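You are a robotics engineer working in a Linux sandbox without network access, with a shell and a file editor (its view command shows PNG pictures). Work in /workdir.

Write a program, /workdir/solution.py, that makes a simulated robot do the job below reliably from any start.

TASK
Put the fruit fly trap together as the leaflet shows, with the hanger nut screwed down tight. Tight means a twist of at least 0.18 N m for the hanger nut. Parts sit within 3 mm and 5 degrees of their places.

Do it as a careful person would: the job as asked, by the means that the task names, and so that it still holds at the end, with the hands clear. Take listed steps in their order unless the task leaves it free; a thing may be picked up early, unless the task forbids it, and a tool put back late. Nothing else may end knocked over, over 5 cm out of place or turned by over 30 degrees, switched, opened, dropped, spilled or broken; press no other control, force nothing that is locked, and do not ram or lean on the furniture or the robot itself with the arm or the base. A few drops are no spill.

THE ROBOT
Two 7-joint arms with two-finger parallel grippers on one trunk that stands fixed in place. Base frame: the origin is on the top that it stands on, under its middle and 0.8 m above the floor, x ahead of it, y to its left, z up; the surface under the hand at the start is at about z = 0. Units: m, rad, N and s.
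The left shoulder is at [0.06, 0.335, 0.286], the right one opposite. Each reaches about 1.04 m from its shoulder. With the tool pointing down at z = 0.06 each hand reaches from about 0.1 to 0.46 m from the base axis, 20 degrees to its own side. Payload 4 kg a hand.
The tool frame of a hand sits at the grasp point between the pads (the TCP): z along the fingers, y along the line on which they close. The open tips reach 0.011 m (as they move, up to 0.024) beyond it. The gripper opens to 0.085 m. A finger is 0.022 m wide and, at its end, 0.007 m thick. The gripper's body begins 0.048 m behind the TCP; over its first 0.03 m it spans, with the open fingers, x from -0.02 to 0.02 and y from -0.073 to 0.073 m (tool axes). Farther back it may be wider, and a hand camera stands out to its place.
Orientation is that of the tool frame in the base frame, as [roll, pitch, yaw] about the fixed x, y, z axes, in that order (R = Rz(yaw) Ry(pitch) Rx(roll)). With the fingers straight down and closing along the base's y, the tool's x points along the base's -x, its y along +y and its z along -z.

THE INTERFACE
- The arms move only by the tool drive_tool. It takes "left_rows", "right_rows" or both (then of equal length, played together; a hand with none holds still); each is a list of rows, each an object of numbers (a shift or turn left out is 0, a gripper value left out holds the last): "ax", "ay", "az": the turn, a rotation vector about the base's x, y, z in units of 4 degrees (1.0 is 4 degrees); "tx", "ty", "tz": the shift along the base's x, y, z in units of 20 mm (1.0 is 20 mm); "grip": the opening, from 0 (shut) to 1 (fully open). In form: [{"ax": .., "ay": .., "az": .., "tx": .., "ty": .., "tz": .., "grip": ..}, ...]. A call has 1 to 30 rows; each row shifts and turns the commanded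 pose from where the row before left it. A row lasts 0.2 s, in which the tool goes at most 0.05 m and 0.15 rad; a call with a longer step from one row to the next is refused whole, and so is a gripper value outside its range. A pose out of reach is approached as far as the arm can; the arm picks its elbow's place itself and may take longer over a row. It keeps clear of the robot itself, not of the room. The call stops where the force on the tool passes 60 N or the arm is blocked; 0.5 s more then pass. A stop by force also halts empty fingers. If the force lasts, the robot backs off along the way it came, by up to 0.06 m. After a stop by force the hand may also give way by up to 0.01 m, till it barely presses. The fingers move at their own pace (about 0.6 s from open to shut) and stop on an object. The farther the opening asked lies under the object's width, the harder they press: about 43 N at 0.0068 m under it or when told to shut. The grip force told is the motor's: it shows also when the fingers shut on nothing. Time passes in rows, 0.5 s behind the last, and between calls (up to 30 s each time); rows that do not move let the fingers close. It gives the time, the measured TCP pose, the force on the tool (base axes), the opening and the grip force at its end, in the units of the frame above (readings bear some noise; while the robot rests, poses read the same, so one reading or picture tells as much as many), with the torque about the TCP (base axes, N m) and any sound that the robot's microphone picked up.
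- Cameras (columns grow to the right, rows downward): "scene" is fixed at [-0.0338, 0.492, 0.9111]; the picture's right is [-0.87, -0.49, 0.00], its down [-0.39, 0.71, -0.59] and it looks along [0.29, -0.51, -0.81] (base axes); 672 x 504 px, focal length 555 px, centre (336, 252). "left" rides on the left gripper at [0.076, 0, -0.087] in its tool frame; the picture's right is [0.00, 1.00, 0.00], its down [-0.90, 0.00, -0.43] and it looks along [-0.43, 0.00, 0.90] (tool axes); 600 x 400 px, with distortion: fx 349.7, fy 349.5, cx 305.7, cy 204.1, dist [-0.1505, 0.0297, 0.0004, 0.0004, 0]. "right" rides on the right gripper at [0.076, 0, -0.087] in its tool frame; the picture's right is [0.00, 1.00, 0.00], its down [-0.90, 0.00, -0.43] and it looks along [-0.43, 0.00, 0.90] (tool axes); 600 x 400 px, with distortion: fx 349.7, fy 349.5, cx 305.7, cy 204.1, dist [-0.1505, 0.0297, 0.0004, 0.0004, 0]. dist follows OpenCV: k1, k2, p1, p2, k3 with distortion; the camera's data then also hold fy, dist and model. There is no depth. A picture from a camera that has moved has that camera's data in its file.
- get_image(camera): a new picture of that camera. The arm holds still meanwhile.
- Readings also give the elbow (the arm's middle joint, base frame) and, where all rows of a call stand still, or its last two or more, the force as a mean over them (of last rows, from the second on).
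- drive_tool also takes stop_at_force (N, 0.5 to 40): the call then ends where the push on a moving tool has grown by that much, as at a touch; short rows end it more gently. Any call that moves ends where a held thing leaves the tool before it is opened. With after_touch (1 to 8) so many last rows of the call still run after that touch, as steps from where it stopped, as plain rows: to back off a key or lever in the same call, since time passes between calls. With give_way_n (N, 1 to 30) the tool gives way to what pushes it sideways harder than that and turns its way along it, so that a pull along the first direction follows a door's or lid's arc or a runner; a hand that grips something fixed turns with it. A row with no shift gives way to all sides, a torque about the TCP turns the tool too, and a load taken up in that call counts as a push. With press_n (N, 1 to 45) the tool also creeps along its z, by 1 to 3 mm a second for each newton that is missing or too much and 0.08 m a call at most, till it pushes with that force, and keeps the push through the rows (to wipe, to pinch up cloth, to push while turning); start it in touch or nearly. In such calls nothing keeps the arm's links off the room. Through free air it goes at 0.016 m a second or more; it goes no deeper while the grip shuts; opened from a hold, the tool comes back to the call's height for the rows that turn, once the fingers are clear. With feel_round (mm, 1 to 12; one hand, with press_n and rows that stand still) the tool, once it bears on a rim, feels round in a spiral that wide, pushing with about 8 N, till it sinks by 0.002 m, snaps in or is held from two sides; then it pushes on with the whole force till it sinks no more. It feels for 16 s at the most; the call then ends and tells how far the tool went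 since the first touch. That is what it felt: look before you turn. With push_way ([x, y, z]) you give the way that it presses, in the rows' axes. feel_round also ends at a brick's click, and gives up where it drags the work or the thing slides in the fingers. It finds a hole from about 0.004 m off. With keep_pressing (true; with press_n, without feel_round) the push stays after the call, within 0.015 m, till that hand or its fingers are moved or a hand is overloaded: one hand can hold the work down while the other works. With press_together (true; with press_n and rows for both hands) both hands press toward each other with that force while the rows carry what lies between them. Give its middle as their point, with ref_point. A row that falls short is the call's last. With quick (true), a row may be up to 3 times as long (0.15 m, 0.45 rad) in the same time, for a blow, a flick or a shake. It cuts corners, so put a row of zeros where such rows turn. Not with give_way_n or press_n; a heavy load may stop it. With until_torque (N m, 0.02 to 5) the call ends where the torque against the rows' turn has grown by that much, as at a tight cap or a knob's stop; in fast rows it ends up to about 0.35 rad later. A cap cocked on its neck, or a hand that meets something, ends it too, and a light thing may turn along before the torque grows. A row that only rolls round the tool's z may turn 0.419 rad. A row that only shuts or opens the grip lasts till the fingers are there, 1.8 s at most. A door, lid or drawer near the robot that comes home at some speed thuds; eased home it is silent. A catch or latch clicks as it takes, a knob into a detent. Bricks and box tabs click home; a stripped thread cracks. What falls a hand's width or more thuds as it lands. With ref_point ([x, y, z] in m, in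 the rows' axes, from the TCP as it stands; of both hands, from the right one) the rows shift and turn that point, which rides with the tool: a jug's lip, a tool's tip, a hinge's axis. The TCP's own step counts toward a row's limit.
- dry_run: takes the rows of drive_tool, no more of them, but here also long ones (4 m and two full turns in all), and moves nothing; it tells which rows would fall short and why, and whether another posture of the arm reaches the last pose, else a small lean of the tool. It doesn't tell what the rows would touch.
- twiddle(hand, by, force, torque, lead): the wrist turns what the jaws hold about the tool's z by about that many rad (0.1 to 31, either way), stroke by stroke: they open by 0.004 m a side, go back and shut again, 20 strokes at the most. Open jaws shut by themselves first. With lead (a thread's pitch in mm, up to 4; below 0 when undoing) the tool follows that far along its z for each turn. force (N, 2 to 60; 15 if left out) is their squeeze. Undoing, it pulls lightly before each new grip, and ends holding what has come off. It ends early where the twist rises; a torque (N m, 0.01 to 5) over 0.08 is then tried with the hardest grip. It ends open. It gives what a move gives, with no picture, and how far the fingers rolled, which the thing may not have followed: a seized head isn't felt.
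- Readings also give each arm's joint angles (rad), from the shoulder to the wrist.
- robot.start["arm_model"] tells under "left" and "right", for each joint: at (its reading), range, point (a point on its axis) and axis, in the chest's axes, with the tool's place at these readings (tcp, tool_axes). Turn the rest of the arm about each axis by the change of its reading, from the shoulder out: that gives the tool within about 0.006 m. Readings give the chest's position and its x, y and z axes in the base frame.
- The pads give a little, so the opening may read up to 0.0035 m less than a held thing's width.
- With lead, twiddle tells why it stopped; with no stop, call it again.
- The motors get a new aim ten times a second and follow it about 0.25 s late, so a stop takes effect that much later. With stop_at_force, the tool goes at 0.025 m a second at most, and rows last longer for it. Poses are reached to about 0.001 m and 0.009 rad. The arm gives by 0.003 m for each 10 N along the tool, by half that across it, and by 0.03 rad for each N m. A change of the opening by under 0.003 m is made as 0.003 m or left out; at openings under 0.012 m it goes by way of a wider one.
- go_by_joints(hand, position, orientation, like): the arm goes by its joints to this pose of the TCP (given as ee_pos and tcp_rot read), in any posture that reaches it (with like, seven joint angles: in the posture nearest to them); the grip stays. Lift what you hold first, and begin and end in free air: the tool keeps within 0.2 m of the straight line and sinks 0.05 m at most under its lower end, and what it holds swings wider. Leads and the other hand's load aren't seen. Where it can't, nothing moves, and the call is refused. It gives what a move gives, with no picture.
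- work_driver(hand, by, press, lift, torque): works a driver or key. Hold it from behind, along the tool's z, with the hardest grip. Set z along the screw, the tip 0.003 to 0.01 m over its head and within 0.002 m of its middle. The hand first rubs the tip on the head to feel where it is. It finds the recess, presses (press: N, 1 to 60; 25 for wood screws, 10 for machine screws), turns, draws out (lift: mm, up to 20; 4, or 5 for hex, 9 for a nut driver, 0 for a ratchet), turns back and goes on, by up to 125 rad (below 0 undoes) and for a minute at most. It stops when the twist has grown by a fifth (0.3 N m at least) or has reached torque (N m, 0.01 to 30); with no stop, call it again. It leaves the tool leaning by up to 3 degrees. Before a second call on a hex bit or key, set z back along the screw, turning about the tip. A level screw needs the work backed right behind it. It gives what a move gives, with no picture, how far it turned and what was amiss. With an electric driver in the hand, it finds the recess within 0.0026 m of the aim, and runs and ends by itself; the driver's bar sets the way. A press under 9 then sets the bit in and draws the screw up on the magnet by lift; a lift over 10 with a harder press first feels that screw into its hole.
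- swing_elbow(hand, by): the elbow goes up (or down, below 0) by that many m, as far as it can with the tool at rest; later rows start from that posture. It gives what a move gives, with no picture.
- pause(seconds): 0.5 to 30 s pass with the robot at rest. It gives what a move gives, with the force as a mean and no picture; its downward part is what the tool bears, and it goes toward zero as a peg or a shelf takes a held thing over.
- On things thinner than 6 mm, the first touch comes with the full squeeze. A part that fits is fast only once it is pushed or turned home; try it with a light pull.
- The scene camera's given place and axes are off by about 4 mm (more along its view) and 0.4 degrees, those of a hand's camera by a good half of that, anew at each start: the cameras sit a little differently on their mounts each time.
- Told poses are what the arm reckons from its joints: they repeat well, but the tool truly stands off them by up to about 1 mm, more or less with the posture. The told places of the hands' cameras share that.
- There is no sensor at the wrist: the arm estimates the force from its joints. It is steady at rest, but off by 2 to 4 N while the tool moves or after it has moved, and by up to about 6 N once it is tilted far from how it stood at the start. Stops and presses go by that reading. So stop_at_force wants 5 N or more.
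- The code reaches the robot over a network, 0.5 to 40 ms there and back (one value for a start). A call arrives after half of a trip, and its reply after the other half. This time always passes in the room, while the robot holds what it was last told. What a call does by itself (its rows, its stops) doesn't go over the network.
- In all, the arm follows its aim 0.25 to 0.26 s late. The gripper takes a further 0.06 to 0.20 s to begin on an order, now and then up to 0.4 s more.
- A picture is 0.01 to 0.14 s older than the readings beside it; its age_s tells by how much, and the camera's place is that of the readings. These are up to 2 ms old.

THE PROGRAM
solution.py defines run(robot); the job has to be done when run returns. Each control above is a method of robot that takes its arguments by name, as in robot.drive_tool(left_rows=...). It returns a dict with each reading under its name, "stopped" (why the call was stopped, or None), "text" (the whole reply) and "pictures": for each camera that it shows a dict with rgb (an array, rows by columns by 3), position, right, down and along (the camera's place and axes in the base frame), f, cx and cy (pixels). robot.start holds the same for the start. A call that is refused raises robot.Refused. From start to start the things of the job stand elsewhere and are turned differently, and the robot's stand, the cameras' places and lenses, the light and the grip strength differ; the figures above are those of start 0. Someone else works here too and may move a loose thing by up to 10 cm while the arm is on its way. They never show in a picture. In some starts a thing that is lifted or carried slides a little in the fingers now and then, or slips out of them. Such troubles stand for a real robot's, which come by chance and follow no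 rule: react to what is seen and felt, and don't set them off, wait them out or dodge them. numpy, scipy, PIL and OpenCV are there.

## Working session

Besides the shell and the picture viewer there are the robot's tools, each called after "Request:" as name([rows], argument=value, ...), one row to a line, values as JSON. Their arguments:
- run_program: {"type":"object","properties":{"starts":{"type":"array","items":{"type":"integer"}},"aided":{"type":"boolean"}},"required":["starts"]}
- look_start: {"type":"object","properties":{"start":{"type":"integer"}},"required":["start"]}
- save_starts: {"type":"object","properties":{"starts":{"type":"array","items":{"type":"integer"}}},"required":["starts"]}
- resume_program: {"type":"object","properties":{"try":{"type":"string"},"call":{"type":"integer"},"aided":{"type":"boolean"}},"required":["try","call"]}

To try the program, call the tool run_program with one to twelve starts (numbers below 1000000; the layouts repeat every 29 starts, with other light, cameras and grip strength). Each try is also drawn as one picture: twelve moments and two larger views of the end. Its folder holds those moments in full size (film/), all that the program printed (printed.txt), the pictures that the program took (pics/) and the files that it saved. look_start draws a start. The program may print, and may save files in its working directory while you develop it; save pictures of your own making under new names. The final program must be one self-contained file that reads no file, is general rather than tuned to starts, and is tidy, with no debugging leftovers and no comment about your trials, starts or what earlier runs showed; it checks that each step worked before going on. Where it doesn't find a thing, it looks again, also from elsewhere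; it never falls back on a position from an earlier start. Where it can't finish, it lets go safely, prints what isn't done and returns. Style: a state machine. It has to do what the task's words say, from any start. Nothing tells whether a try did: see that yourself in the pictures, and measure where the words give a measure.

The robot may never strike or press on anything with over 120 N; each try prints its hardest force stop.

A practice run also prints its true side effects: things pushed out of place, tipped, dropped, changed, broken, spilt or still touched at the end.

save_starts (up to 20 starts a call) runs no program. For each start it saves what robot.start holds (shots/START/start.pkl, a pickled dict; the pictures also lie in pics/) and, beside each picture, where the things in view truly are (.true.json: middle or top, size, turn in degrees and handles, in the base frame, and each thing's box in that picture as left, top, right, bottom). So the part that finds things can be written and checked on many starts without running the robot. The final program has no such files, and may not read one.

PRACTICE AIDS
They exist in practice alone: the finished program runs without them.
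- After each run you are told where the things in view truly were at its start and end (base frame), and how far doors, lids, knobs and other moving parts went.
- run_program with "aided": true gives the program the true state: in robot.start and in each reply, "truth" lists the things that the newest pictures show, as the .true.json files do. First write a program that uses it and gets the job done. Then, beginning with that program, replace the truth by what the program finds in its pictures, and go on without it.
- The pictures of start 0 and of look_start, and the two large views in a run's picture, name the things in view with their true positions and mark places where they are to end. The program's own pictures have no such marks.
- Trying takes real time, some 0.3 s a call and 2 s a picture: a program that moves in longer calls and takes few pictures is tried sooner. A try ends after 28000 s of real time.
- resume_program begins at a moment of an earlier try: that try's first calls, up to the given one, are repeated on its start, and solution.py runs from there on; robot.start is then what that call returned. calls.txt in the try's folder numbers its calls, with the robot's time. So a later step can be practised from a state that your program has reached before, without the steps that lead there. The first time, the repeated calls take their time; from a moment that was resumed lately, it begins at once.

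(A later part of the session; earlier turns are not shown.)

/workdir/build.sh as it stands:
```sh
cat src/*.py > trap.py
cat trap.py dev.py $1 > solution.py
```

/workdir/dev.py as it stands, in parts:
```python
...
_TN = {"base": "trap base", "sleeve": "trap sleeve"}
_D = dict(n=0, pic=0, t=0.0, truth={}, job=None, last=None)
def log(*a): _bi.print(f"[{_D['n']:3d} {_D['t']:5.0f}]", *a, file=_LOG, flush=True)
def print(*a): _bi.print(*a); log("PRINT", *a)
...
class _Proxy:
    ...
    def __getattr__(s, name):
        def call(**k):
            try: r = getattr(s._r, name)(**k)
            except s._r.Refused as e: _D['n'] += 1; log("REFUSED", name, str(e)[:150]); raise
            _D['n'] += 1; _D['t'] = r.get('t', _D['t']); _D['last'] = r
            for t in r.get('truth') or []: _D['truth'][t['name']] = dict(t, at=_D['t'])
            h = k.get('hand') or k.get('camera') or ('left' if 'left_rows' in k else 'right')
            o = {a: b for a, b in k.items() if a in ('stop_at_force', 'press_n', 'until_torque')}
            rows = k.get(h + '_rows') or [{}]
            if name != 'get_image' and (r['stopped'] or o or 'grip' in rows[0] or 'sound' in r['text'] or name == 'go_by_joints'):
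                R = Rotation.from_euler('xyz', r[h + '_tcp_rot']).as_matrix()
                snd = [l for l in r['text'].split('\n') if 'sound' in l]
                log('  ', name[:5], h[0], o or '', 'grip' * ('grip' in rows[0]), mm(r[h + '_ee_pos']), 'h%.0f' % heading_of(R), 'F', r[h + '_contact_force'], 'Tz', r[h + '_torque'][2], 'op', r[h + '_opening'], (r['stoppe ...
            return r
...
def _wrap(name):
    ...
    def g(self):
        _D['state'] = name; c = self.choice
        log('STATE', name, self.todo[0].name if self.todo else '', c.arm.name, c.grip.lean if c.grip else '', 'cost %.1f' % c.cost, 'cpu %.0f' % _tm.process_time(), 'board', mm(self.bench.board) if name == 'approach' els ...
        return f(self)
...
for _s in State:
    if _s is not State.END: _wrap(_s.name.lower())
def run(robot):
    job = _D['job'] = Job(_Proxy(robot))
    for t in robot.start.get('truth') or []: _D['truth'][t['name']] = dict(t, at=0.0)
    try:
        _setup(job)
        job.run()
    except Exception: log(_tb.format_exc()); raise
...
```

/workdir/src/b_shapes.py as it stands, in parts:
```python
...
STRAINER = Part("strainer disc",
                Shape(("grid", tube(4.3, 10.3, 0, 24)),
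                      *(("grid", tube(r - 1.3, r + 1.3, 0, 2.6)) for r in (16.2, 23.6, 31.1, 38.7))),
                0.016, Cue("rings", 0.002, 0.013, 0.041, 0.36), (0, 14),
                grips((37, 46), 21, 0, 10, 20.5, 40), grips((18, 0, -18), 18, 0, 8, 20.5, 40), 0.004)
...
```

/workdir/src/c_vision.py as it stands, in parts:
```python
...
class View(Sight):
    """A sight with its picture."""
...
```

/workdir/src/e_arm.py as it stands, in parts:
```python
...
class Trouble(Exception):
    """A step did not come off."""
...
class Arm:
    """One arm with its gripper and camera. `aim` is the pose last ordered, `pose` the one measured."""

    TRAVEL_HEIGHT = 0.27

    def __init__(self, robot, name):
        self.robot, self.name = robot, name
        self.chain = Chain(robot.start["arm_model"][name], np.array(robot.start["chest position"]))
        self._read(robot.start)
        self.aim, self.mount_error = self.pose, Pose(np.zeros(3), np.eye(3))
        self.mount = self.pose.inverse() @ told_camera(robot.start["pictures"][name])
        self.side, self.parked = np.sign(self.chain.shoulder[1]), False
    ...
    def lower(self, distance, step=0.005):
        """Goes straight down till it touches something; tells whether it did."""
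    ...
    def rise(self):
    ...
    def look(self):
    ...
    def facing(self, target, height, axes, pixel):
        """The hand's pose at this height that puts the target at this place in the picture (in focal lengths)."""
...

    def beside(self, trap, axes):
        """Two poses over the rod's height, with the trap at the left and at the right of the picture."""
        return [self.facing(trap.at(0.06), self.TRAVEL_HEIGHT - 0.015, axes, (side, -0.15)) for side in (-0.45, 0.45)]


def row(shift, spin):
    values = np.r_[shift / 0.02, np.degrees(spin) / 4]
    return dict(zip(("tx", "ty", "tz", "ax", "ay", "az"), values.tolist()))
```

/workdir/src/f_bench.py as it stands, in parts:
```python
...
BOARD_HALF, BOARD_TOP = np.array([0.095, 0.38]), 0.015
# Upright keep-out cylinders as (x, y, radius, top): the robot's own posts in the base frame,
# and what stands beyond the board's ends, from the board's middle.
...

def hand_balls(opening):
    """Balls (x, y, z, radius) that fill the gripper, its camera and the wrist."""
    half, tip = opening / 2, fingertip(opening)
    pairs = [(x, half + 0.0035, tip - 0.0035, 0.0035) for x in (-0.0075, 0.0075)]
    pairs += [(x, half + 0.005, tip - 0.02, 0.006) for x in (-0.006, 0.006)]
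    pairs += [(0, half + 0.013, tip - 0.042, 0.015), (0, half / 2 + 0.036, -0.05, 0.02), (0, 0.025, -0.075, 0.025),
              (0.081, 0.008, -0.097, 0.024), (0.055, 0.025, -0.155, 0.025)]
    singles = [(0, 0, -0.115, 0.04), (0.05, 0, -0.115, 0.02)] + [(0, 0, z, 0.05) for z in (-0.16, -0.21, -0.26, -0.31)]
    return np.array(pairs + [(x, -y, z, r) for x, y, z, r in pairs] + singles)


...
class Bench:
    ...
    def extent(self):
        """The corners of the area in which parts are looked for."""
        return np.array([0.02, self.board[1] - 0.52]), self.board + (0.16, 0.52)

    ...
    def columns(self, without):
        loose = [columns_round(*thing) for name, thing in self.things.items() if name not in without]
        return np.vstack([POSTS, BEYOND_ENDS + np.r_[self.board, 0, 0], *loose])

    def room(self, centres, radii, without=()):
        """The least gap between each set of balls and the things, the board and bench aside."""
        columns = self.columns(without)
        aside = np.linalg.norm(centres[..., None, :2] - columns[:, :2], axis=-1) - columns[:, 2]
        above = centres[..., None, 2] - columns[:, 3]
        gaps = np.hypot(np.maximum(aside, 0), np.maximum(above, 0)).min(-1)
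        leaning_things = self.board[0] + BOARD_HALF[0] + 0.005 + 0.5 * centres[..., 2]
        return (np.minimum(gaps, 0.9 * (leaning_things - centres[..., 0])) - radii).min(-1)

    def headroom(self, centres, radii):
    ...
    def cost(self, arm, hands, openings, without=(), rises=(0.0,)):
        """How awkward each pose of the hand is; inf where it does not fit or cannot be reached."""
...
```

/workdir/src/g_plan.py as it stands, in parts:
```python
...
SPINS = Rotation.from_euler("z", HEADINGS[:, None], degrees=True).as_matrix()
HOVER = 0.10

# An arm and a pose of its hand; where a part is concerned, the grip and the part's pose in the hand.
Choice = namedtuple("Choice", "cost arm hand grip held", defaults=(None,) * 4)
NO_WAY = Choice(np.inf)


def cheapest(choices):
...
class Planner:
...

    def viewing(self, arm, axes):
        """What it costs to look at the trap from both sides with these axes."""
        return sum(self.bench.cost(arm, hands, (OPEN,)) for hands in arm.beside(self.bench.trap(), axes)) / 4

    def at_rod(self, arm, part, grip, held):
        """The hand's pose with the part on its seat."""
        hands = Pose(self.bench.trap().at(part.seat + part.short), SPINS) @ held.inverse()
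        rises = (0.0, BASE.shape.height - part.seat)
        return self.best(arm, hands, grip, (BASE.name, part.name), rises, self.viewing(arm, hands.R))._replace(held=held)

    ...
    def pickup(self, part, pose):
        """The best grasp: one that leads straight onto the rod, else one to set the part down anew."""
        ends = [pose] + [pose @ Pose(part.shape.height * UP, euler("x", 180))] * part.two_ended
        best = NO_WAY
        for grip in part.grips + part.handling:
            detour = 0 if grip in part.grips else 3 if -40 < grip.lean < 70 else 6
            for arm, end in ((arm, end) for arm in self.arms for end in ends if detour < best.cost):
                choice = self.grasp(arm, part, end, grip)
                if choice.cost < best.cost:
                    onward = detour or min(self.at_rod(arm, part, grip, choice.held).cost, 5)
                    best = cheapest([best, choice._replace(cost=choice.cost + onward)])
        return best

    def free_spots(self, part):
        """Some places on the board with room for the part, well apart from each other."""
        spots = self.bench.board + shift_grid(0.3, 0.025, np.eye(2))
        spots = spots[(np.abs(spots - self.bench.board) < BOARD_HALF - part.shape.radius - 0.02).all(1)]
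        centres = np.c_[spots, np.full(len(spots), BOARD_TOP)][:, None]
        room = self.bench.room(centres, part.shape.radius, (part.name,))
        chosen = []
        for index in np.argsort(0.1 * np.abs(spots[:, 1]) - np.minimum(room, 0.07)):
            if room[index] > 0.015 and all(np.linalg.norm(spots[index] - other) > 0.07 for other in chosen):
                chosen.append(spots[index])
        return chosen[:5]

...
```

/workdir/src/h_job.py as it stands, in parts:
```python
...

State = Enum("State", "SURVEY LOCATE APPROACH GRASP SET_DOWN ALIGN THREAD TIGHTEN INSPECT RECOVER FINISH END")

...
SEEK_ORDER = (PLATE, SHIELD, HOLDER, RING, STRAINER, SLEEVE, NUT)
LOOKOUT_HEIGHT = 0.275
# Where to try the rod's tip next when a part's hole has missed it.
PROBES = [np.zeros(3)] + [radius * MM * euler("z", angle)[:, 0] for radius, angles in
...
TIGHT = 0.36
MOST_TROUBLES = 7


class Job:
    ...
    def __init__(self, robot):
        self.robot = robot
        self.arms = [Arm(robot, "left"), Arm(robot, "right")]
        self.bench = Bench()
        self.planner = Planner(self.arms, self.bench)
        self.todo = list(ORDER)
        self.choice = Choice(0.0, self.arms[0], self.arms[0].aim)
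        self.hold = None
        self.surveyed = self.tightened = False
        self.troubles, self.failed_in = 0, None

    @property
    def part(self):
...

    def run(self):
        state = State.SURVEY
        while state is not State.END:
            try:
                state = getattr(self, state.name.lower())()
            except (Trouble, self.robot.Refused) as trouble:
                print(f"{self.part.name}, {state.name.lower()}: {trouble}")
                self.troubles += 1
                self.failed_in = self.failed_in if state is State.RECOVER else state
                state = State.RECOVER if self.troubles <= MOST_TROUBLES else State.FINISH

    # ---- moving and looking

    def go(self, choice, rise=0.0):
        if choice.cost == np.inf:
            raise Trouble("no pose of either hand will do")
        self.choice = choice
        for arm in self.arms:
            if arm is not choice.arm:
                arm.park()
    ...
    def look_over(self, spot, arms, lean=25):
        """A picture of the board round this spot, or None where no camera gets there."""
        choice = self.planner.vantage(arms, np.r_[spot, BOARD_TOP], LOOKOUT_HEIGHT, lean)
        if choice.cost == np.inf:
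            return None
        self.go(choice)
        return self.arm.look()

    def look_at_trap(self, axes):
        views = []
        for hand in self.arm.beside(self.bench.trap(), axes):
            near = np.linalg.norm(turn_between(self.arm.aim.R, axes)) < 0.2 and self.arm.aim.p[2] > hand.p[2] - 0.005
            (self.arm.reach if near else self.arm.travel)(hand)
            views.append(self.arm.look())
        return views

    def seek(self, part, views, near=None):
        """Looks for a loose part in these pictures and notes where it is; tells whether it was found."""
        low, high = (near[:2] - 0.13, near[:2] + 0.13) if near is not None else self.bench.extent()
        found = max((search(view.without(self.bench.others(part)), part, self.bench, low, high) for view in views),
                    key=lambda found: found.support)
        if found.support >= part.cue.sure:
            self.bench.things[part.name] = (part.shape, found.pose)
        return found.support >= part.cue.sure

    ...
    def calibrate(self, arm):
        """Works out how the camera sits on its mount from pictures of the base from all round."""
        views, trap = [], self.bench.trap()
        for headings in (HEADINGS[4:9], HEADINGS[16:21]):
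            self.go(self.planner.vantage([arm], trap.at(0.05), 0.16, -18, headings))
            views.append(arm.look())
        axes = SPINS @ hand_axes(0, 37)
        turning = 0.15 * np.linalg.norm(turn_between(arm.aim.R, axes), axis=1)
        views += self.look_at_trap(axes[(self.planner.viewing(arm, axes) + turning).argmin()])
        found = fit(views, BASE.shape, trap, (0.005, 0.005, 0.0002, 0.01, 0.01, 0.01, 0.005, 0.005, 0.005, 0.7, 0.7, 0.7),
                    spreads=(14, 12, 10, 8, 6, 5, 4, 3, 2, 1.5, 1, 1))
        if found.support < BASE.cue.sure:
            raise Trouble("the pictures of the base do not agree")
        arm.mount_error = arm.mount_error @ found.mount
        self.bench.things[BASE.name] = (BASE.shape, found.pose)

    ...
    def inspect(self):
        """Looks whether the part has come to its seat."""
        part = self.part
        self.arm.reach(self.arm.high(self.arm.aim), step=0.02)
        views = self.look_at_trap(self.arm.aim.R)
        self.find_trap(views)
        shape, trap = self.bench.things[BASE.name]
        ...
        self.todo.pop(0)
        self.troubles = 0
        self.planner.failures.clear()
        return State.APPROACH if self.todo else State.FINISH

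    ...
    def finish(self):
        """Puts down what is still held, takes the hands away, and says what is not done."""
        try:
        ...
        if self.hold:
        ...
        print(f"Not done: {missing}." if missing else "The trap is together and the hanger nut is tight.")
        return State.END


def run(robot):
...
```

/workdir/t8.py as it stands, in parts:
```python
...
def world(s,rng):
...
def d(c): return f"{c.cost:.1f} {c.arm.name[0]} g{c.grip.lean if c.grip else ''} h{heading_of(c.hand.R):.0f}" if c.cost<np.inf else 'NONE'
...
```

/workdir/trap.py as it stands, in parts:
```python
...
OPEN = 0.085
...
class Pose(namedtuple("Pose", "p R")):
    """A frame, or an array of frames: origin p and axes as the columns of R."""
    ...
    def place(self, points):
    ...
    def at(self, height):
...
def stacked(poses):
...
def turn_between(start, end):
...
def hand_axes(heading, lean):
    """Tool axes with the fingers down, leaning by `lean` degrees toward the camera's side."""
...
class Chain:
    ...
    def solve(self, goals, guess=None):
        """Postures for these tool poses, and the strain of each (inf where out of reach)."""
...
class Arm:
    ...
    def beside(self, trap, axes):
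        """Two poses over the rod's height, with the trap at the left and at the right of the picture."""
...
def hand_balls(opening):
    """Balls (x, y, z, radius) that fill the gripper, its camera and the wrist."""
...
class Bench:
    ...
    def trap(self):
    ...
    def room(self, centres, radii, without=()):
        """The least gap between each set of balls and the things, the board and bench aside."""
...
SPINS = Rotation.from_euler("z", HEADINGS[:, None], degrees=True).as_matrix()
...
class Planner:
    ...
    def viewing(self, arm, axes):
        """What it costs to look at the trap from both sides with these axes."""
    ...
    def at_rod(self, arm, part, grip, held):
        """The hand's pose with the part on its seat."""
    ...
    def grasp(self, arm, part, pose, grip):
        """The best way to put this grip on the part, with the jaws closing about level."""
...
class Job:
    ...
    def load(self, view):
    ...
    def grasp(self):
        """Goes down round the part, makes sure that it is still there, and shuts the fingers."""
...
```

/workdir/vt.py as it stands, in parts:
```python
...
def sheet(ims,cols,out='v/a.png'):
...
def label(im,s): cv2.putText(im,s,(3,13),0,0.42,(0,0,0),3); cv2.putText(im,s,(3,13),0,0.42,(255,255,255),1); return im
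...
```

```bash
cd /workdir && wc -l runs/023_start14/log.txt && du -sh runs/023_start14 && df -h . | tail -1 && head -110 runs/023_start14/log.txt | cut -c1-200
```

```text
14590 runs/023_start14/log.txt
1.9G	runs/023_start14
/dev/vda        252G  3.6G   78G   5% /
[  0     0] STATE survey strainer disc left  cost 0.0 cpu 1 board 
[  1     5]    go_by r   [179.9, -550.1, 360.0] h-0 F [2.4, -0.5, -0.2] Tz 0.15 op 0.0852 
[  3     8]    go_by l   [306.1, 128.3, 275.3] h-135 F [-1.0, 1.6, 0.5] Tz 0.0 op 0.0852 
[  5    10]   search v1 base sup 0.74 [281.6, 53.2, 94.5] t0 ERR [-3.4, -1.8, 0.5] tilt 0/0
[  6    21]    go_by l   [291.6, 69.8, 269.7] h60 F [-0.8, 0.5, 0.0] Tz 0.14 op 0.0852 
[ 10    29]    go_by l   [290.2, 36.7, 270.1] h-60 F [-0.1, 1.1, -0.8] Tz 0.08 op 0.0852 
[ 14    39]    go_by l   [166.1, -87.6, 270.2] h0 F [0.2, 1.3, -2.2] Tz -0.07 op 0.0852 
[ 18    42]   fit calibrate [2, 3, 4, 5] base sup 0.68 [284.6, 54.1, 15.9] d [3.0, 0.8, -0.1] t0.1 ERR [-0.4, -1.0, 0.4] tilt 0/0 mount [-2.2, 4.2, 0.7] [3.4, 0.7, 1.4]
[ 20    46]    go_by l   [188.0, 174.8, 274.5] h15 F [1.0, 1.1, -2.7] Tz -0.13 op 0.0852 
[ 23    50]    go_by l   [235.6, 319.1, 275.2] h75 F [1.7, 0.9, -1.0] Tz 0.19 op 0.0852 
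[ 26    61]    go_by l   [180.4, 550.3, 360.0] h0 F [0.1, 0.2, -1.4] Tz 0.07 op 0.0852 
[ 28    68]    go_by r   [294.7, 70.2, 269.6] h60 F [1.8, -1.6, 0.5] Tz 0.03 op 0.0852 
[ 32    77]    go_by r   [293.4, 36.5, 269.7] h-60 F [2.5, 0.2, 0.4] Tz 0.15 op 0.0852 
[ 36    84]    go_by r   [167.8, -87.1, 269.6] h0 F [1.2, -1.8, -2.4] Tz 0.29 op 0.0852 
[ 40    87]   fit calibrate [8, 9, 10, 11] base sup 0.70 [284.0, 53.8, 15.8] d [-0.7, -0.3, -0.1] t0.1 ERR [-1.1, -1.3, 0.3] tilt 0/0 mount [0.8, 0.0, 4.3] [-0.6, -1.5, 1.9]
[ 42    91]    go_by r   [187.2, -105.3, 275.1] h15 F [1.7, -2.1, -0.7] Tz 0.28 op 0.0852 
[ 45    95]    go_by r   [203.7, -230.8, 274.5] h-45 F [0.1, 0.1, -1.0] Tz -0.02 op 0.0852 
[ 47    96]   search v6 entry plate sup 0.92 [277.8, -83.7, 31.6] t0 ERR [-0.2, -1.7, 0.6] tilt 0/0
[ 47    96]   search v12 entry plate sup 0.92 [276.9, -83.3, 31.7] t0 ERR [-1.1, -1.3, 0.7] tilt 0/0
[ 47    96]   search v13 entry plate sup 0.66 [277.2, -82.5, 31.4] t0 ERR [-0.8, -0.5, 0.4] tilt 0/0
[ 47    96]   search v6 rain shield sup 0.65 [294.5, 317.6, 32.9] t0 ERR [-0.5, -0.4, -0.1] tilt 0/0
[ 47    96]   search v7 rain shield sup 0.42 [293.9, 317.0, 33.4] t0 ERR [-1.1, -1.0, 0.4] tilt 0/0
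[ 47    96]   search v7 lure holder sup 0.27 [424.1, 377.0, 20.6] t96 ERR [94.1, 665.0, -4.4] tilt 96/0
[ 47    96]   search v12 lure holder sup 0.82 [329.0, -289.8, 24.9] t0 ERR [-1.0, -1.8, -0.1] tilt 0/0
[ 47    96]   search v13 lure holder sup 0.80 [329.3, -289.2, 25.3] t0 ERR [-0.7, -1.2, 0.3] tilt 0/0
[ 47    96]   search v13 lure ring sup 0.65 [154.4, -269.1, 12.3] t77 ERR [-3.6, -1.1, -2.7] tilt 77/90
[ 47    96]   search v12 strainer disc sup 0.54 [284.2, -196.8, 27.2] t0 ERR [-0.8, -1.8, 0.2] tilt 0/0
[ 47    96]   search v13 strainer disc sup 0.43 [283.9, -196.3, 27.0] t0 ERR [-1.1, -1.3, 0.0] tilt 0/0
[ 47    96]   search v6 sleeve sup 0.66 [284.1, 182.2, 49.9] t0 ERR [-0.9, -0.8, 0.9] tilt 0/0
[ 47    96]   search v7 sleeve sup 0.53 [284.1, 182.2, 49.4] t0 ERR [-0.9, -0.8, 0.4] tilt 0/0
[ 47    96]   search v12 sleeve sup 0.59 [284.0, 181.1, 49.6] t0 ERR [-1.0, -1.9, 0.6] tilt 0/0
[ 47    96]   search v13 sleeve sup 0.32 [429.4, -44.1, 34.0] t0 ERR [144.4, -227.1, -15.0] tilt 0/0
[ 47    96]   search v6 hanger nut sup 0.47 [394.2, 350.0, 18.6] t22 ERR [127.2, -73.0, -10.4] tilt 22/90
[ 47    96]   search v7 hanger nut sup 0.61 [384.1, 361.3, 13.6] t90 ERR [117.1, -61.7, -15.4] tilt 90/90
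[ 47    96]   search v12 hanger nut sup 0.44 [416.7, -63.7, 13.7] t90 ERR [149.7, -486.7, -15.3] tilt 90/90
[ 47    96]   search v13 hanger nut sup 0.41 [447.7, -76.2, 13.5] t90 ERR [180.7, -499.2, -15.5] tilt 90/90
[ 47    96] STATE approach strainer disc right  cost 0.4 cpu 20 board [283.7, 53.3]
[ 48   119]    go_by r   [288.4, -199.4, 269.7] h-29 F [0.5, 0.6, -0.3] Tz 0.12 op 0.0852 
[ 50   121]    drive r  grip [288.0, -199.4, 148.7] h-29 F [1.1, 0.6, 0.5] Tz -0.03 op 0.0852 
[ 51   121]   search v14 entry plate sup 0.86 [277.1, -82.5, 31.2] t0 ERR [-0.9, -0.5, 0.2] tilt 0/0
[ 51   121]   search v14 lure ring sup 0.51 [157.1, -269.1, 14.4] t90 ERR [-0.9, -1.1, -0.6] tilt 90/90
[ 51   121]   search v14 strainer disc sup 0.57 [284.0, -196.1, 27.3] t0 ERR [-1.0, -1.1, 0.3] tilt 0/0
[ 51   121] STATE grasp strainer disc right -18 cost 3.1 cpu 23 board 
[ 52   124]    drive r  grip [288.0, -199.3, 148.7] h-29 F [1.1, 0.7, 0.5] Tz -0.03 op 0.0396 
[ 54   130]    drive r {'stop_at_force': 6}  [288.0, -198.6, 48.6] h-30 F [1.7, 1.8, 0.9] Tz 0.12 op 0.0396 
[ 55   130]   fit grasp [15] strainer disc sup 0.56 [284.0, -196.3, 15.5] d [0.0, -0.2, 0.3] t0.1 ERR [-1.0, -1.3, 0.5] tilt 0/0 
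[ 56   131]    drive r  grip [288.0, -198.6, 48.7] h-30 F [1.8, 1.8, 0.8] Tz 0.15 op 0.0192 
[ 57   132] STATE set_down strainer disc right -18 cost 3.1 cpu 23 board 
[ 58   132]   fit measure_held [16] strainer disc sup 0.59 [284.0, -197.7, 46.1] d [-0.4, -1.8, 0.4] t0.1 ERR [-1.0, -1.7, 1.1] tilt 0/0 
[ 58   132]   fit measure_held [16] strainer disc sup 0.59 [284.0, -197.7, 46.1] d [0.5, -0.4, 0.4] t0.1 ERR [-1.0, -1.7, 1.1] tilt 0/0 
[ 60   136]    go_by r   [263.5, -221.3, 270.4] h-15 F [2.7, 1.1, -0.5] Tz 0.13 op 0.0192 
[ 62   138]   fit measure_held [17] strainer disc sup 0.65 [258.3, -221.6, 115.2] d [-0.4, 0.2, 0.4] t0.5 ERR [-0.6, -1.6, 1.2] tilt 0/0 
[ 62   138]   fit measure_held [17] strainer disc sup 0.65 [258.3, -221.6, 115.2] d [0.2, 0.0, -0.2] t0.5 ERR [-0.6, -1.6, 1.2] tilt 0/0 
[ 64   144]    drive r {'stop_at_force': 6}  [263.2, -221.3, 57.0] h-15 F [2.4, 0.5, 1.9] Tz 0.19 op 0.0192 
[ 65   145]    drive r {'stop_at_force': 6}  [263.9, -221.0, 48.4] h-15 F [2.7, 0.5, 1.0] Tz 0.23 op 0.0192 stopped in row 7 (right hand): the force on the tool changed by as much as was asked; the co
[ 66   146]    drive r  grip [263.9, -221.0, 48.4] h-15 F [2.5, 0.3, 0.8] Tz 0.16 op 0.0399 
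[ 67   148] STATE approach strainer disc right -18 cost 3.4 cpu 24 board [283.7, 53.3]
[ 69   151]    go_by r   [263.5, -223.1, 270.4] h-15 F [2.4, 1.5, -0.8] Tz 0.12 op 0.0399 
[ 71   154]    drive r  grip [263.9, -223.1, 148.5] h-15 F [2.1, 1.5, 0.3] Tz 0.1 op 0.0852 
[ 72   154]   search v18 entry plate sup 0.84 [277.2, -82.5, 31.0] t0 ERR [-0.8, -0.5, -0.0] tilt 0/0
[ 72   154]   search v18 lure ring sup 0.56 [157.2, -269.2, 14.2] t90 ERR [-0.8, -1.2, -0.8] tilt 90/90
[ 72   154]   search v18 strainer disc sup 0.63 [259.0, -221.1, 27.2] t0 ERR [-1.0, -1.1, 0.2] tilt 0/0
[ 72   154] STATE grasp strainer disc right -18 cost 3.1 cpu 26 board 
[ 73   157]    drive r  grip [263.9, -223.1, 148.5] h-15 F [2.2, 1.6, 0.5] Tz 0.11 op 0.0405 
[ 75   162]    drive r {'stop_at_force': 6}  [263.5, -222.2, 48.5] h-15 F [2.7, 0.3, 0.8] Tz 0.02 op 0.0405 
[ 76   162]   fit grasp [19] strainer disc sup 0.58 [259.1, -221.1, 15.5] d [0.1, -0.0, 0.2] t0.1 ERR [-0.9, -1.1, 0.5] tilt 0/0 
[ 77   164]    drive r  grip [263.6, -222.3, 48.6] h-15 F [2.6, 0.1, 2.4] Tz -0.03 op 0.0192 
[ 78   165] STATE set_down strainer disc right -18 cost 3.1 cpu 27 board 
[ 79   165]   fit measure_held [20] strainer disc sup 0.64 [259.2, -222.8, 45.6] d [0.3, -1.7, 0.6] t0.1 ERR [-0.8, -1.7, 0.6] tilt 0/0 
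[ 79   165]   fit measure_held [20] strainer disc sup 0.65 [259.2, -222.8, 45.6] d [0.8, -0.1, 0.6] t0.1 ERR [-0.8, -1.7, 0.6] tilt 0/0 
[ 81   168]    go_by r   [263.9, -221.0, 270.7] h-15 F [2.3, 0.9, -1.1] Tz 0.17 op 0.0192 
[ 83   170]   fit measure_held [21] strainer disc sup 0.64 [258.8, -221.4, 115.1] d [-0.2, 0.1, 0.2] t0.2 ERR [-0.2, -1.4, 1.1] tilt 0/0 
[ 83   170]   fit measure_held [21] strainer disc sup 0.64 [258.8, -221.4, 115.1] d [-0.2, 0.1, 0.2] t0.2 ERR [-0.2, -1.4, 1.1] tilt 0/0 
[ 85   176]    drive r {'stop_at_force': 6}  [263.3, -220.8, 56.6] h-15 F [0.9, 1.1, 1.6] Tz 0.26 op 0.0192 
[ 86   177]    drive r {'stop_at_force': 6}  [263.6, -221.2, 48.5] h-15 F [1.8, -0.2, 2.2] Tz 0.16 op 0.0192 stopped in row 6 (right hand): the force on the tool changed by as much as was asked; the c
[ 87   178]    drive r  grip [263.5, -221.2, 48.5] h-15 F [1.6, 0.1, 1.7] Tz 0.18 op 0.0399 
[ 88   180] STATE approach strainer disc right -18 cost 3.3 cpu 28 board [283.7, 53.3]
[ 90   183]    go_by r   [263.4, -223.2, 269.8] h-15 F [2.5, 1.0, -0.1] Tz 0.22 op 0.0399 
[ 92   186]    drive r  grip [263.6, -223.3, 148.6] h-15 F [1.9, 0.0, 0.3] Tz 0.11 op 0.0852 
[ 93   186]   search v22 entry plate sup 0.83 [277.4, -82.4, 31.2] t0 ERR [-0.6, -0.4, 0.2] tilt 0/0
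[ 93   186]   search v22 lure ring sup 0.55 [157.1, -269.2, 14.1] t90 ERR [-0.9, -1.2, -0.9] tilt 90/90
[ 93   186]   search v22 strainer disc sup 0.62 [258.9, -221.4, 27.3] t0 ERR [-1.1, -1.4, 0.3] tilt 0/0
[ 93   186] STATE grasp strainer disc right -18 cost 3.1 cpu 30 board 
[ 94   189]    drive r  grip [263.6, -223.3, 148.6] h-15 F [1.7, 0.0, 0.2] Tz 0.11 op 0.0408 
[ 96   194]    drive r {'stop_at_force': 6}  [263.7, -222.6, 48.9] h-15 F [2.2, 1.3, 1.4] Tz 0.26 op 0.0408 
[ 97   194]   fit grasp [23] strainer disc sup 0.60 [258.7, -221.5, 15.7] d [-0.2, -0.1, 0.3] t0.1 ERR [-1.3, -1.5, 0.7] tilt 0/0 
[ 98   196]    drive r  grip [263.8, -222.6, 49.0] h-15 F [2.4, 1.2, 1.8] Tz 0.23 op 0.0192 
[ 99   197] STATE set_down strainer disc right -18 cost 3.1 cpu 30 board 
[100   197]   fit measure_held [24] strainer disc sup 0.66 [258.6, -223.1, 45.6] d [-0.4, -1.5, 0.4] t0.1 ERR [-0.4, -1.1, 0.6] tilt 0/0 
[100   197]   fit measure_held [24] strainer disc sup 0.67 [258.6, -223.2, 45.6] d [0.0, 0.1, 0.4] t0.0 ERR [-0.4, -1.2, 0.6] tilt 0/0 
[102   200]    go_by r   [263.5, -221.5, 269.7] h-15 F [2.3, 1.0, -0.4] Tz 0.17 op 0.0192 
[104   202]   fit measure_held [25] strainer disc sup 0.66 [258.9, -221.8, 115.4] d [0.2, -0.1, 0.1] t0.2 ERR [-1.0, -0.8, 0.4] tilt 0/0 
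[104   202]   fit measure_held [25] strainer disc sup 0.66 [258.9, -221.8, 115.4] d [0.2, -0.1, 0.1] t0.2 ERR [-1.0, -0.8, 0.4] tilt 0/0 
[106   208]    drive r {'stop_at_force': 6}  [263.1, -221.4, 57.0] h-15 F [1.7, 1.6, 1.5] Tz 0.33 op 0.0192 
[107   209]    drive r {'stop_at_force': 6}  [263.9, -221.4, 48.6] h-15 F [1.9, 1.1, 1.4] Tz 0.21 op 0.0189 stopped in row 7 (right hand): the force on the tool changed by as much as was asked; the co
[108   210]    drive r  grip [263.8, -221.5, 48.6] h-15 F [1.9, 1.0, 1.5] Tz 0.21 op 0.0396 
[109   212] STATE approach strainer disc right -18 cost 3.3 cpu 32 board [283.7, 53.3]
[111   215]    go_by r   [263.3, -222.6, 269.9] h-15 F [2.6, 1.3, 0.4] Tz 0.31 op 0.0396 
[113   218]    drive r  grip [263.3, -222.6, 148.3] h-15 F [2.1, 0.6, 0.5] Tz 0.07 op 0.0848 
[114   218]   search v26 entry plate sup 0.83 [277.2, -82.4, 31.1] t0 ERR [-0.8, -0.4, 0.1] tilt 0/0
[114   218]   search v26 lure ring sup 0.55 [157.0, -269.2, 14.3] t90 ERR [-1.0, -1.2, -0.7] tilt 90/90
[114   218]   search v26 strainer disc sup 0.62 [258.8, -221.5, 27.4] t0 ERR [-1.2, -1.5, 0.4] tilt 0/0
[114   218] STATE grasp strainer disc right -18 cost 3.1 cpu 34 board 
[115   221]    drive r  grip [263.4, -222.7, 148.3] h-15 F [2.1, 0.7, 0.5] Tz 0.06 op 0.0405 
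[117   227]    drive r {'stop_at_force': 6}  [263.5, -222.7, 49.2] h-15 F [1.8, 1.4, 0.6] Tz 0.24 op 0.0405 
[118   227]   fit grasp [27] strainer disc sup 0.61 [258.9, -221.9, 15.5] d [0.1, -0.3, 0.2] t0.1 ERR [-1.1, -1.9, 0.5] tilt 0/0 
[119   228]    drive r  grip [263.6, -222.8, 49.3] h-15 F [1.8, 1.2, 0.9] Tz 0.24 op 0.0189 
[120   229] STATE set_down strainer disc right -18 cost 3.1 cpu 34 board 
[121   229]   fit measure_held [28] strainer disc sup 0.65 [258.8, -223.5, 45.6] d [0.0, -1.3, 0.4] t0.2 ERR [-1.3, -1.4, 0.6] tilt 0/0 
[121   229]   fit measure_held [28] strainer disc sup 0.65 [258.8, -223.5, 45.6] d [0.5, 0.3, 0.4] t0.2 ERR [-1.3, -1.5, 0.6] tilt 0/0 
```

```bash
cd /workdir && cd runs/023_start14 && ls | grep -E '^v[0-9]+\.pkl$' | awk '{n=substr($0,2)+0; if(n>30) print}' | xargs rm -f; rm -rf pics; head -400 log.txt > l && mv l log.txt; cd /workdir; du -sh runs
cat > t10.py <<'E'
from t8 import *
arms,b,P=world(14,np.random.default_rng(0))
np.set_printoptions(linewidth=200,precision=1,suppress=True)
for a in arms:
    print(a.mount.p,a.mount.R.round(2).tolist())
    for lean in (37,22,0):
        axes=SPINS@hand_axes(0,lean); print(a.name,lean,P.viewing(a,axes))
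    for H in a.beside(b.trap(),SPINS@hand_axes(0,37)):
        balls=hand_balls(OPEN); c=H.place(balls[:,:3]); print((b.room(c,balls[:,3])*1e3).round(),'\n',a.chain.solve(H)[1])
    for g in STRAINER.grips:
        c=P.grasp(a,STRAINER,b.things[STRAINER.name][1],g); print(d(c),d(P.at_rod(a,STRAINER,g,c.held)))
E
python3 t10.py
```

```text
281M	runs
[ 0.1 -0.  -0.1] [[0.0, -0.9, -0.43], [1.0, 0.0, -0.0], [0.0, -0.43, 0.9]]
left 37 [inf inf inf inf inf inf inf inf inf inf inf inf inf inf inf inf inf inf inf inf inf inf inf inf]
left 22 [0.3 0.1 inf inf inf inf 0.4 0.3 0.3 0.3 0.3 0.2 0.1 0.1 0.1 0.1 0.1 0.1 0.1 0.1 inf inf inf inf]
left 0 [0.  0.  0.  0.  0.  0.1 0.1 inf 0.2 0.2 0.2 0.2 0.1 0.  0.  0.  0.  0.  0.  0.1 0.  0.  0.  0. ]
[-33.  42.  58.  76. 103.  62.  24.  -4. -18. -16. -33. -30.  -6.  36.  72.  64.  64.  37.  -6. -13.   2. -20. -50. -50.] 
 [0.1 0.1 0.1 0.2 0.4 inf inf inf inf inf inf 1.1 0.6 0.4 0.3 0.3 0.4 0.6 inf inf inf 0.4 0.1 0.1]
[ 35.  -1. -50. -50. -36. -20.  36.  91. 133. 156.  92.  35.  -7. -30. -33. -15. -16.  -2.  26.  64. 104.  51.  -5. -12.] 
 [0.7 0.4 0.4 0.4 0.4 0.6 1.  inf inf inf inf inf inf 0.5 0.3 0.1 0.1 0.  0.  0.1 0.3 inf inf inf]
0.4 l g37 h-135 NONE
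0.4 l g46 h-105 NONE
[ 0.1 -0.  -0.1] [[-0.0, -0.9, -0.43], [1.0, 0.0, -0.0], [0.0, -0.43, 0.9]]
right 37 [inf inf inf inf inf inf inf inf inf inf inf inf inf inf inf inf inf inf inf inf inf inf inf inf]
right 22 [0.3 0.  inf inf inf inf 0.2 0.1 0.1 0.  0.1 0.1 0.2 0.3 inf inf 0.5 inf inf 0.3 inf inf inf inf]
right 0 [0.  0.  0.  0.  0.  0.  0.  0.1 0.  0.  0.  0.  0.  0.1 0.1 0.2 0.2 0.2 0.1 0.2 0.  0.  0.  0. ]
[-33.  43.  57.  76. 102.  61.  24.  -4. -18. -17. -34. -30.  -7.  36.  71.  63.  63.  36.  -6. -13.   2. -21. -50. -50.] 
 [0.2 0.5 inf inf 0.3 0.1 0.  0.  0.  0.1 0.3 inf inf inf inf inf inf inf inf inf 0.6 0.3 0.2 0.2]
[ 35.  -1. -50. -50. -36. -20.  36.  91. 133. 156.  92.  35.  -7. -30. -33. -15. -16.  -2.  26.  63. 104.  51.  -5. -12.] 
 [0.1 0.  0.  0.1 0.3 inf inf 0.5 0.2 0.1 0.2 0.3 0.6 inf inf inf inf inf inf inf inf inf 0.3 0.1]
0.3 r g37 h135 NONE
0.4 r g46 h120 NONE
```

```bash
cd /workdir && cat >> vt.py <<'E'
def lv(f):
    d=pickle.load(open(f,'rb')); p=dict(d['picture']); p['rgb']=cv2.imdecode(np.frombuffer(p['rgb'],np.uint8),1)
    v=View(p,Pose(*d['camera']),Pose(*d['hand']),d['opening']); v.d=d; v.truth={t['name']:t for t in d['truth'] or []}; v.id=f; return v
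def raw(v,scale=1,gamma=0.8):
    im=(255*(v.picture['rgb'][:,:,::-1]/255.)**gamma).astype(np.uint8); return cv2.resize(im,None,fx=scale,fy=scale,interpolation=cv2.INTER_AREA) if scale!=1 else im
E
python3 -c "
from vt import *
sheet([label(raw(lv('runs/023_start14/v%03d.pkl'%i)),str(i)) for i in (2,4,6,7,13,16)],2)"
```

```text
(no output)
```

View /workdir/v/a.png

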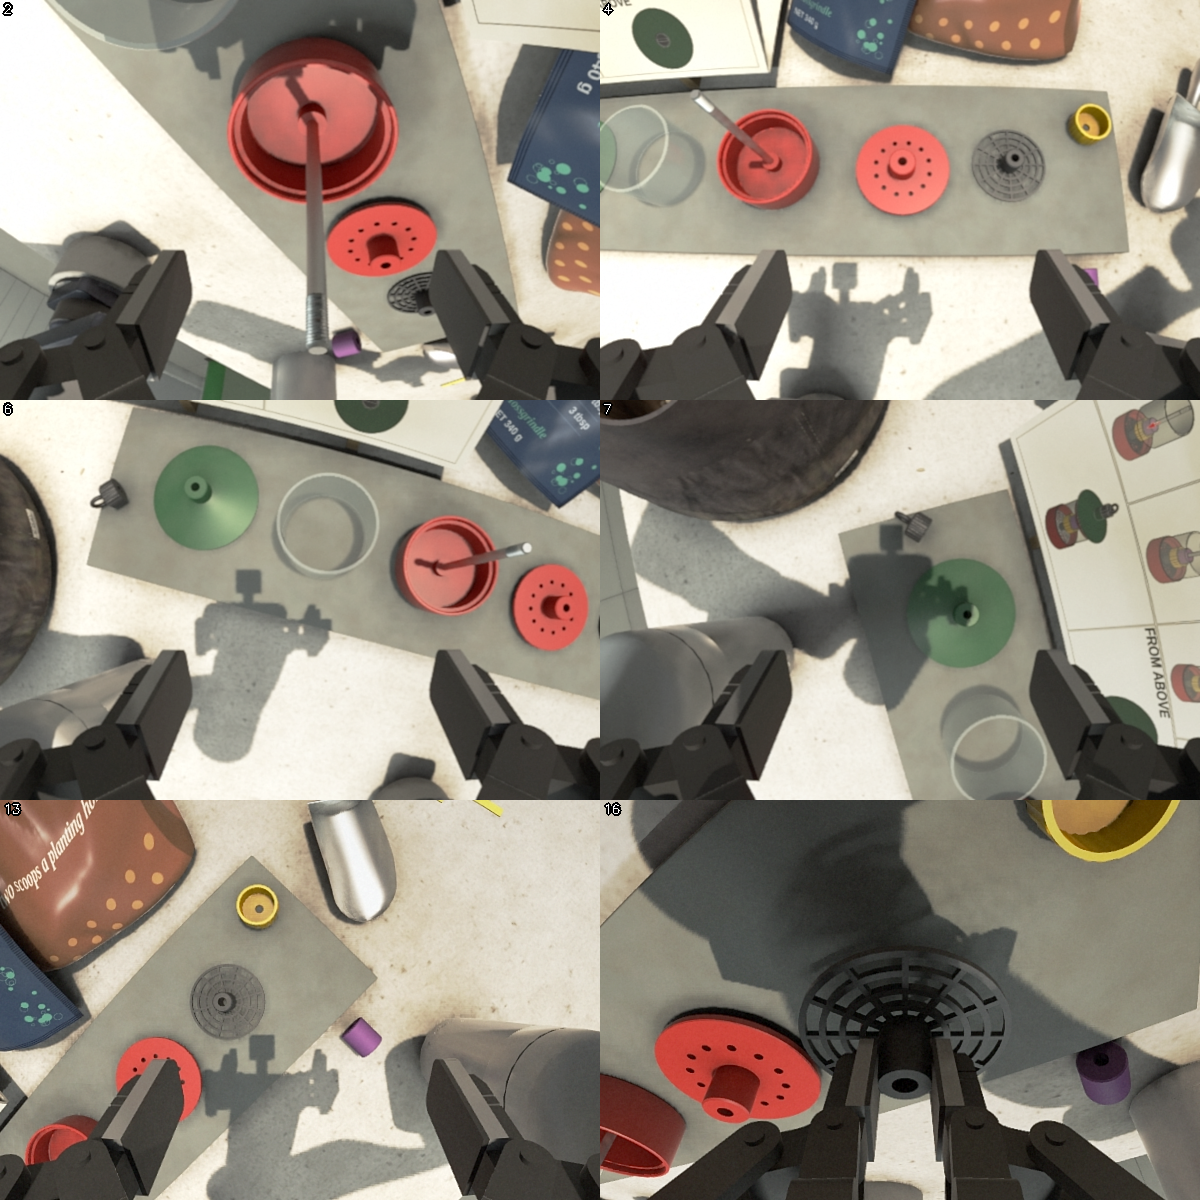

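```bash
cd /workdir && cat > ed.py <<'E'
def sub(f,a,b):
    f='/workdir/'+f; s=open(f).read(); assert s.count(a)==1,(f,s.count(a),a); open(f,'w').write(s.replace(a,b))
def between(f,a,b,new):
    f='/workdir/'+f; s=open(f).read(); i=s.index(a); j=s.index(b,i) if b else len(s); open(f,'w').write(s[:i]+new+s[j:])
E
python3 - <<'E'
from ed import *
between('src/e_arm.py','\n    def beside(','\n\ndef row(','')
sub('src/e_arm.py','TRAVEL_HEIGHT = 0.27','TRAVEL_HEIGHT = 0.265')
f='src/g_plan.py'
sub(f,'HOVER = 0.10\n','''HOVER = 0.10
# Places in the picture (in focal lengths) where the trap shows past the fingers and their load,
# and the pairs of them that lie far enough apart to tell its distance.
CLEAR_PIXELS = np.array([(-0.45, 0.0), (-0.3, -0.22), (0.0, -0.3), (0.3, -0.22), (0.45, 0.0)])
PIXEL_PAIRS = np.array([(0, 4), (0, 3), (1, 4), (1, 3), (0, 2), (2, 4)])
''')
between(f,'    def viewing(','    def at_rod(','''    def viewing(self, arm, axes):
        """For each of these turns of the hand, the cost and the places of the best two looks at the trap."""
        hands = [arm.facing(self.bench.trap().at(0.06), arm.TRAVEL_HEIGHT, axes, pixel) for pixel in CLEAR_PIXELS]
        costs = np.array([self.bench.cost(arm, poses, (OPEN,)) for poses in hands])[PIXEL_PAIRS].mean(1) / 2
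        costs += 0.1 * np.arange(len(PIXEL_PAIRS))[:, None]
        return costs.min(0), stacked(hands).p[PIXEL_PAIRS[costs.argmin(0)], np.arange(len(axes))[:, None]]

''')
sub(f,'self.viewing(arm, hands.R))._replace','self.viewing(arm, hands.R)[0])._replace')
between(f,'        best = NO_WAY\n','    def free_spots','''        best = NO_WAY
        for grip in part.grips + part.handling:
            detour = 0 if grip in part.grips else 4 if -40 < grip.lean < 70 else 8
            for arm, end in ((arm, end) for arm in self.arms for end in ends if detour < best.cost):
                choice = self.grasp(arm, part, end, grip)
                if choice.cost < best.cost:
                    onward = detour or self.at_rod(arm, part, grip, choice.held).cost
                    best = cheapest([best, choice._replace(cost=choice.cost + (onward if onward < np.inf else 4))])
        return best

''')
f='src/f_bench.py'
between(f,'# Upright keep-out','\n\ndef hand_balls','''# Upright keep-out cylinders as (x, y, radius, top): the robot's own posts in the base frame, and
# what stands round the board (grow bag, plant, scoop, sack), from the board's middle.
POSTS = np.array([(0.06, 0.33, 0.052, 0.4), (0.06, -0.33, 0.052, 0.4), (0.0, 0.0, 0.07, 1.0)])
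ROUND_BOARD = np.array([(-0.156, 0.581, 0.168, 0.25), (0.265, 0.566, 0.18, 0.55), (0.05, -0.5, 0.1, 0.045),
                        (0.37, -0.23, 0.2, 0.22), (0.45, -0.25, 0.17, 0.48)])
''')
sub(f,'BEYOND_ENDS + np','ROUND_BOARD + np')
sub(f,'''        leaning_things = self.board[0] + BOARD_HALF[0] + 0.005 + 0.5 * centres[..., 2]
        return (np.minimum(gaps, 0.9 * (leaning_things - centres[..., 0])) - radii).min(-1)
''','''        leaflet = self.board[0] + BOARD_HALF[0] + np.maximum(0.7 * centres[..., 2] - 0.016, 0.008)
        return (np.minimum(gaps, 0.82 * (leaflet - centres[..., 0])) - radii).min(-1)
''')
sub(f,'self.board + (0.16, 0.52)','self.board + (BOARD_HALF[0] - 0.005, 0.52)')
f='src/h_job.py'
sub(f,'LOOKOUT_HEIGHT = 0.275\n','')
sub(f,'LOOKOUT_HEIGHT, lean','Arm.TRAVEL_HEIGHT, lean')
sub(f,'MOST_TROUBLES = 7\n','MOST_STEPS = 45\n')
sub(f,'''        self.troubles, self.failed_in = 0, None
''','''        self.steps, self.troubles, self.failed_in = 0, 0, None
''')
between(f,'    def run(self):','    # ---- moving','''    def run(self):
        state = State.SURVEY
        while state is not State.DONE and self.steps < MOST_STEPS:
            self.steps += 1
            try:
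                state = getattr(self, state.name.lower())()
            except (Trouble, self.robot.Refused) as trouble:
                print(f"{self.part.name}, {state.name.lower()}: {trouble}")
                self.troubles += 1
                self.failed_in = self.failed_in if state is State.RECOVER else state
                state = State.RECOVER
        self.finish()

''')
sub(f,'RECOVER FINISH END")','RECOVER DONE")')
sub(f,'else State.FINISH\n','else State.DONE\n')
sub(f,'        return State.END\n','')
sub(f,'''        self.troubles = 0
        self.planner''','''        self.steps = self.troubles = 0
        self.planner''')
between(f,'    def look_at_trap(','    def seek(','''    def look_at_trap(self, axes):
        """Two pictures of the trap from different sides, with the hand turned alike."""
        arm = self.arm
        (cost,), (places,) = self.planner.viewing(arm, axes[None])
        if cost == np.inf:
            raise Trouble("the camera has no room to look at the trap")
        views = []
        arm.rise()
        for place in sorted(places, key=lambda place: np.linalg.norm(place - arm.aim.p)):
            alike = np.linalg.norm(turn_between(arm.aim.R, axes)) < 0.2 and np.linalg.norm(place - arm.aim.p) < 0.35
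            (arm.reach if alike else arm.travel)(Pose(place, axes))
            views.append(arm.look())
        return views

''')
sub(f,'(self.planner.viewing(arm, axes) + turning)','(self.planner.viewing(arm, axes)[0] + turning)')
sub('dev.py','State.END: _wrap','State.DONE: _wrap')
sub('dev.py',"            _D['n'] += 1; _D['t']","            if r.get('t', 0) > _D['limit'] or _tm.time() - _D['t0'] > _D['real']: raise RuntimeError('dev time limit')\n            _D['n'] += 1; _D['t']")
sub('dev.py',"job=None, last=None)","job=None, last=None, limit=1100, real=1800, t0=_tm.time())")
sub('dev.py',"'cpu %.0f' % _tm.process_time(),","'cpu %.0f real %.0f' % (_tm.process_time(), _tm.time() - _D['t0']),")
sub('dev.py',"    for t in robot.start.get","    log('clock', _tm.strftime('%H:%M:%S'))\n    for t in robot.start.get")
E
sh build.sh; export OMP_NUM_THREADS=1; (python3 t8.py 0 14 > o1.txt 2>&1 &) ; python3 t8.py 14 29 > o2.txt 2>&1; sleep 8; cat o1.txt o2.txt | sed 's/ | dis 0.[0-9] . g37 h[-0-9]*//; s/ | sle 0.[0-9] . g22 h[-0-9]*//; s/ | \(pla\|shi\|hol\|rin\) 0.[0-9] . g37 h[-0-9]*//g'
```

```text
0: | hol 1.4 l g37 h-30 | rin 1.8 r g55 h17 | nut 4.7 r g55 h-131 >(0.28,-0.17,t0) 0.3 l g0 h169 5s
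1: | hol 1.4 r g37 h-75 4s
2: | hol 1.3 l g37 h-30 | rin 1.7 r g55 h-4 | nut 10.2 r g145 h94 >(0.29,-0.14,t90) 4.2 r g64 h120 >(0.23,-0.17,t0) 0.4 l g0 h159 7s
3: | hol 1.4 l g37 h-30 | nut 4.7 r g64 h31 >(0.23,-0.12,t0) 0.3 l g0 h163 5s
4: | hol 1.8 l g37 h-15 | nut 8.4 l g-90 h160 >(0.22,-0.07,t90) 4.5 l g64 h0 >(0.23,-0.07,t0) 0.3 r g0 h122 7s
5: | hol 1.3 r g37 h-75 | rin 1.3 l g46 h-172 | nut 6.4 l g-26 h110 >(0.23,-0.02,t0) 0.2 r g0 h-170 6s
6: | hol 1.4 l g37 h-45 | nut 10.1 r g90 h-166 >(0.20,0.13,t90) 4.2 r g64 h165 >(0.23,-0.17,t0) 0.3 l g0 h-178 6s
7: | hol 6.0 l g-35 h12 >(0.31,-0.20,t0) 0.7 r g37 h-90 7s
8: | rin 1.8 r g55 h2 | nut 9.5 l g90 h118 >(0.30,-0.12,t90) 4.1 l g64 h-180 >(0.23,-0.07,t0) 0.2 l g0 h-152 7s
9: | nut 4.5 l g64 h-47 >(0.23,-0.07,t0) 0.3 l g0 h-98 6s
10: | nut 4.8 l g55 h-16 >(0.28,-0.07,t0) 0.4 r g0 h97 6s
11: | hol 1.3 r g37 h-45 | rin 1.0 l g46 h173 | nut 5.7 l g-35 h-134 >(0.23,0.00,t0) 0.4 r g0 h135 6s
12: | hol 1.4 r g37 h-75 | rin 2.9 r g55 h6 3s
13: | nut 5.3 l g64 h-49 >(0.24,-0.12,t0) 0.2 l g0 h169 6s
14: | hol 1.4 r g37 h-75 | rin 1.8 r g55 h0 | nut 4.5 l g-35 h119 >(0.28,-0.12,t0) 0.3 l g0 h-115 5s
15: | rin 2.1 r g55 h8 | nut 5.0 l g64 h-111 >(0.23,-0.12,t0) 0.2 l g0 h162 4s
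16: 4s
17: | nut 8.7 l g-90 h124 >(0.22,-0.07,t90) 4.5 l g64 h-0 >(0.23,-0.07,t0) 0.3 l g0 h-121 7s
18: | nut 8.5 l g145 h144 >(0.24,-0.10,t90) 4.3 l g64 h-120 >(0.23,-0.12,t0) 0.4 l g0 h144 6s
19: | hol 1.4 l g37 h-30 | nut 8.8 l g-125 h-29 >(0.17,-0.08,t90) 4.4 l g64 h30 >(0.23,-0.12,t0) 0.2 l g0 h-178 7s
20: | hol 1.3 l g37 h-30 | nut 8.5 l g145 h101 >(0.29,-0.10,t90) 4.3 l g64 h-120 >(0.23,-0.07,t0) 0.4 r g0 h113 7s
21: | rin 1.9 r g55 h-3 | nut 4.6 l g55 h-79 >(0.23,0.13,t0) 0.2 r g0 h154 5s
22: | hol 1.0 r g37 h-105 | nut 8.6 l g120 h132 >(0.25,0.18,t90) 4.2 r g64 h-165 >(0.18,-0.22,t0) 0.5 l g0 h156 6s
23: | hol 1.8 r g37 h105 | nut 5.6 r g-35 h70 >(0.28,-0.12,t0) 0.3 l g0 h-110 6s
24: | rin 1.6 r g55 h7 | nut 8.4 l g120 h119 >(0.30,-0.11,t90) 4.2 l g64 h-150 >(0.23,-0.07,t0) 0.4 l g0 h-77 7s
25: | hol 1.4 l g37 h-45 | rin 4.9 l g68 h-2 >(0.18,-0.20,t0) 0.7 l g37 h-150 7s
26: | hol 1.3 l g37 h-30 | nut 4.2 r g64 h177 >(0.23,-0.17,t0) 0.5 l g0 h147 5s
27: | hol 5.3 l g-35 h-0 >(0.26,-0.22,t0) 0.6 r g37 h150 | nut 4.6 r g55 h-109 >(0.28,-0.12,t0) 0.2 l g0 h176 9s
28: | hol 1.4 l g37 h-30 | nut 9.3 r g-90 h127 >(0.22,0.13,t90) 4.5 l g64 h-15 >(0.23,-0.12,t0) 0.2 l g0 h174 7s
```

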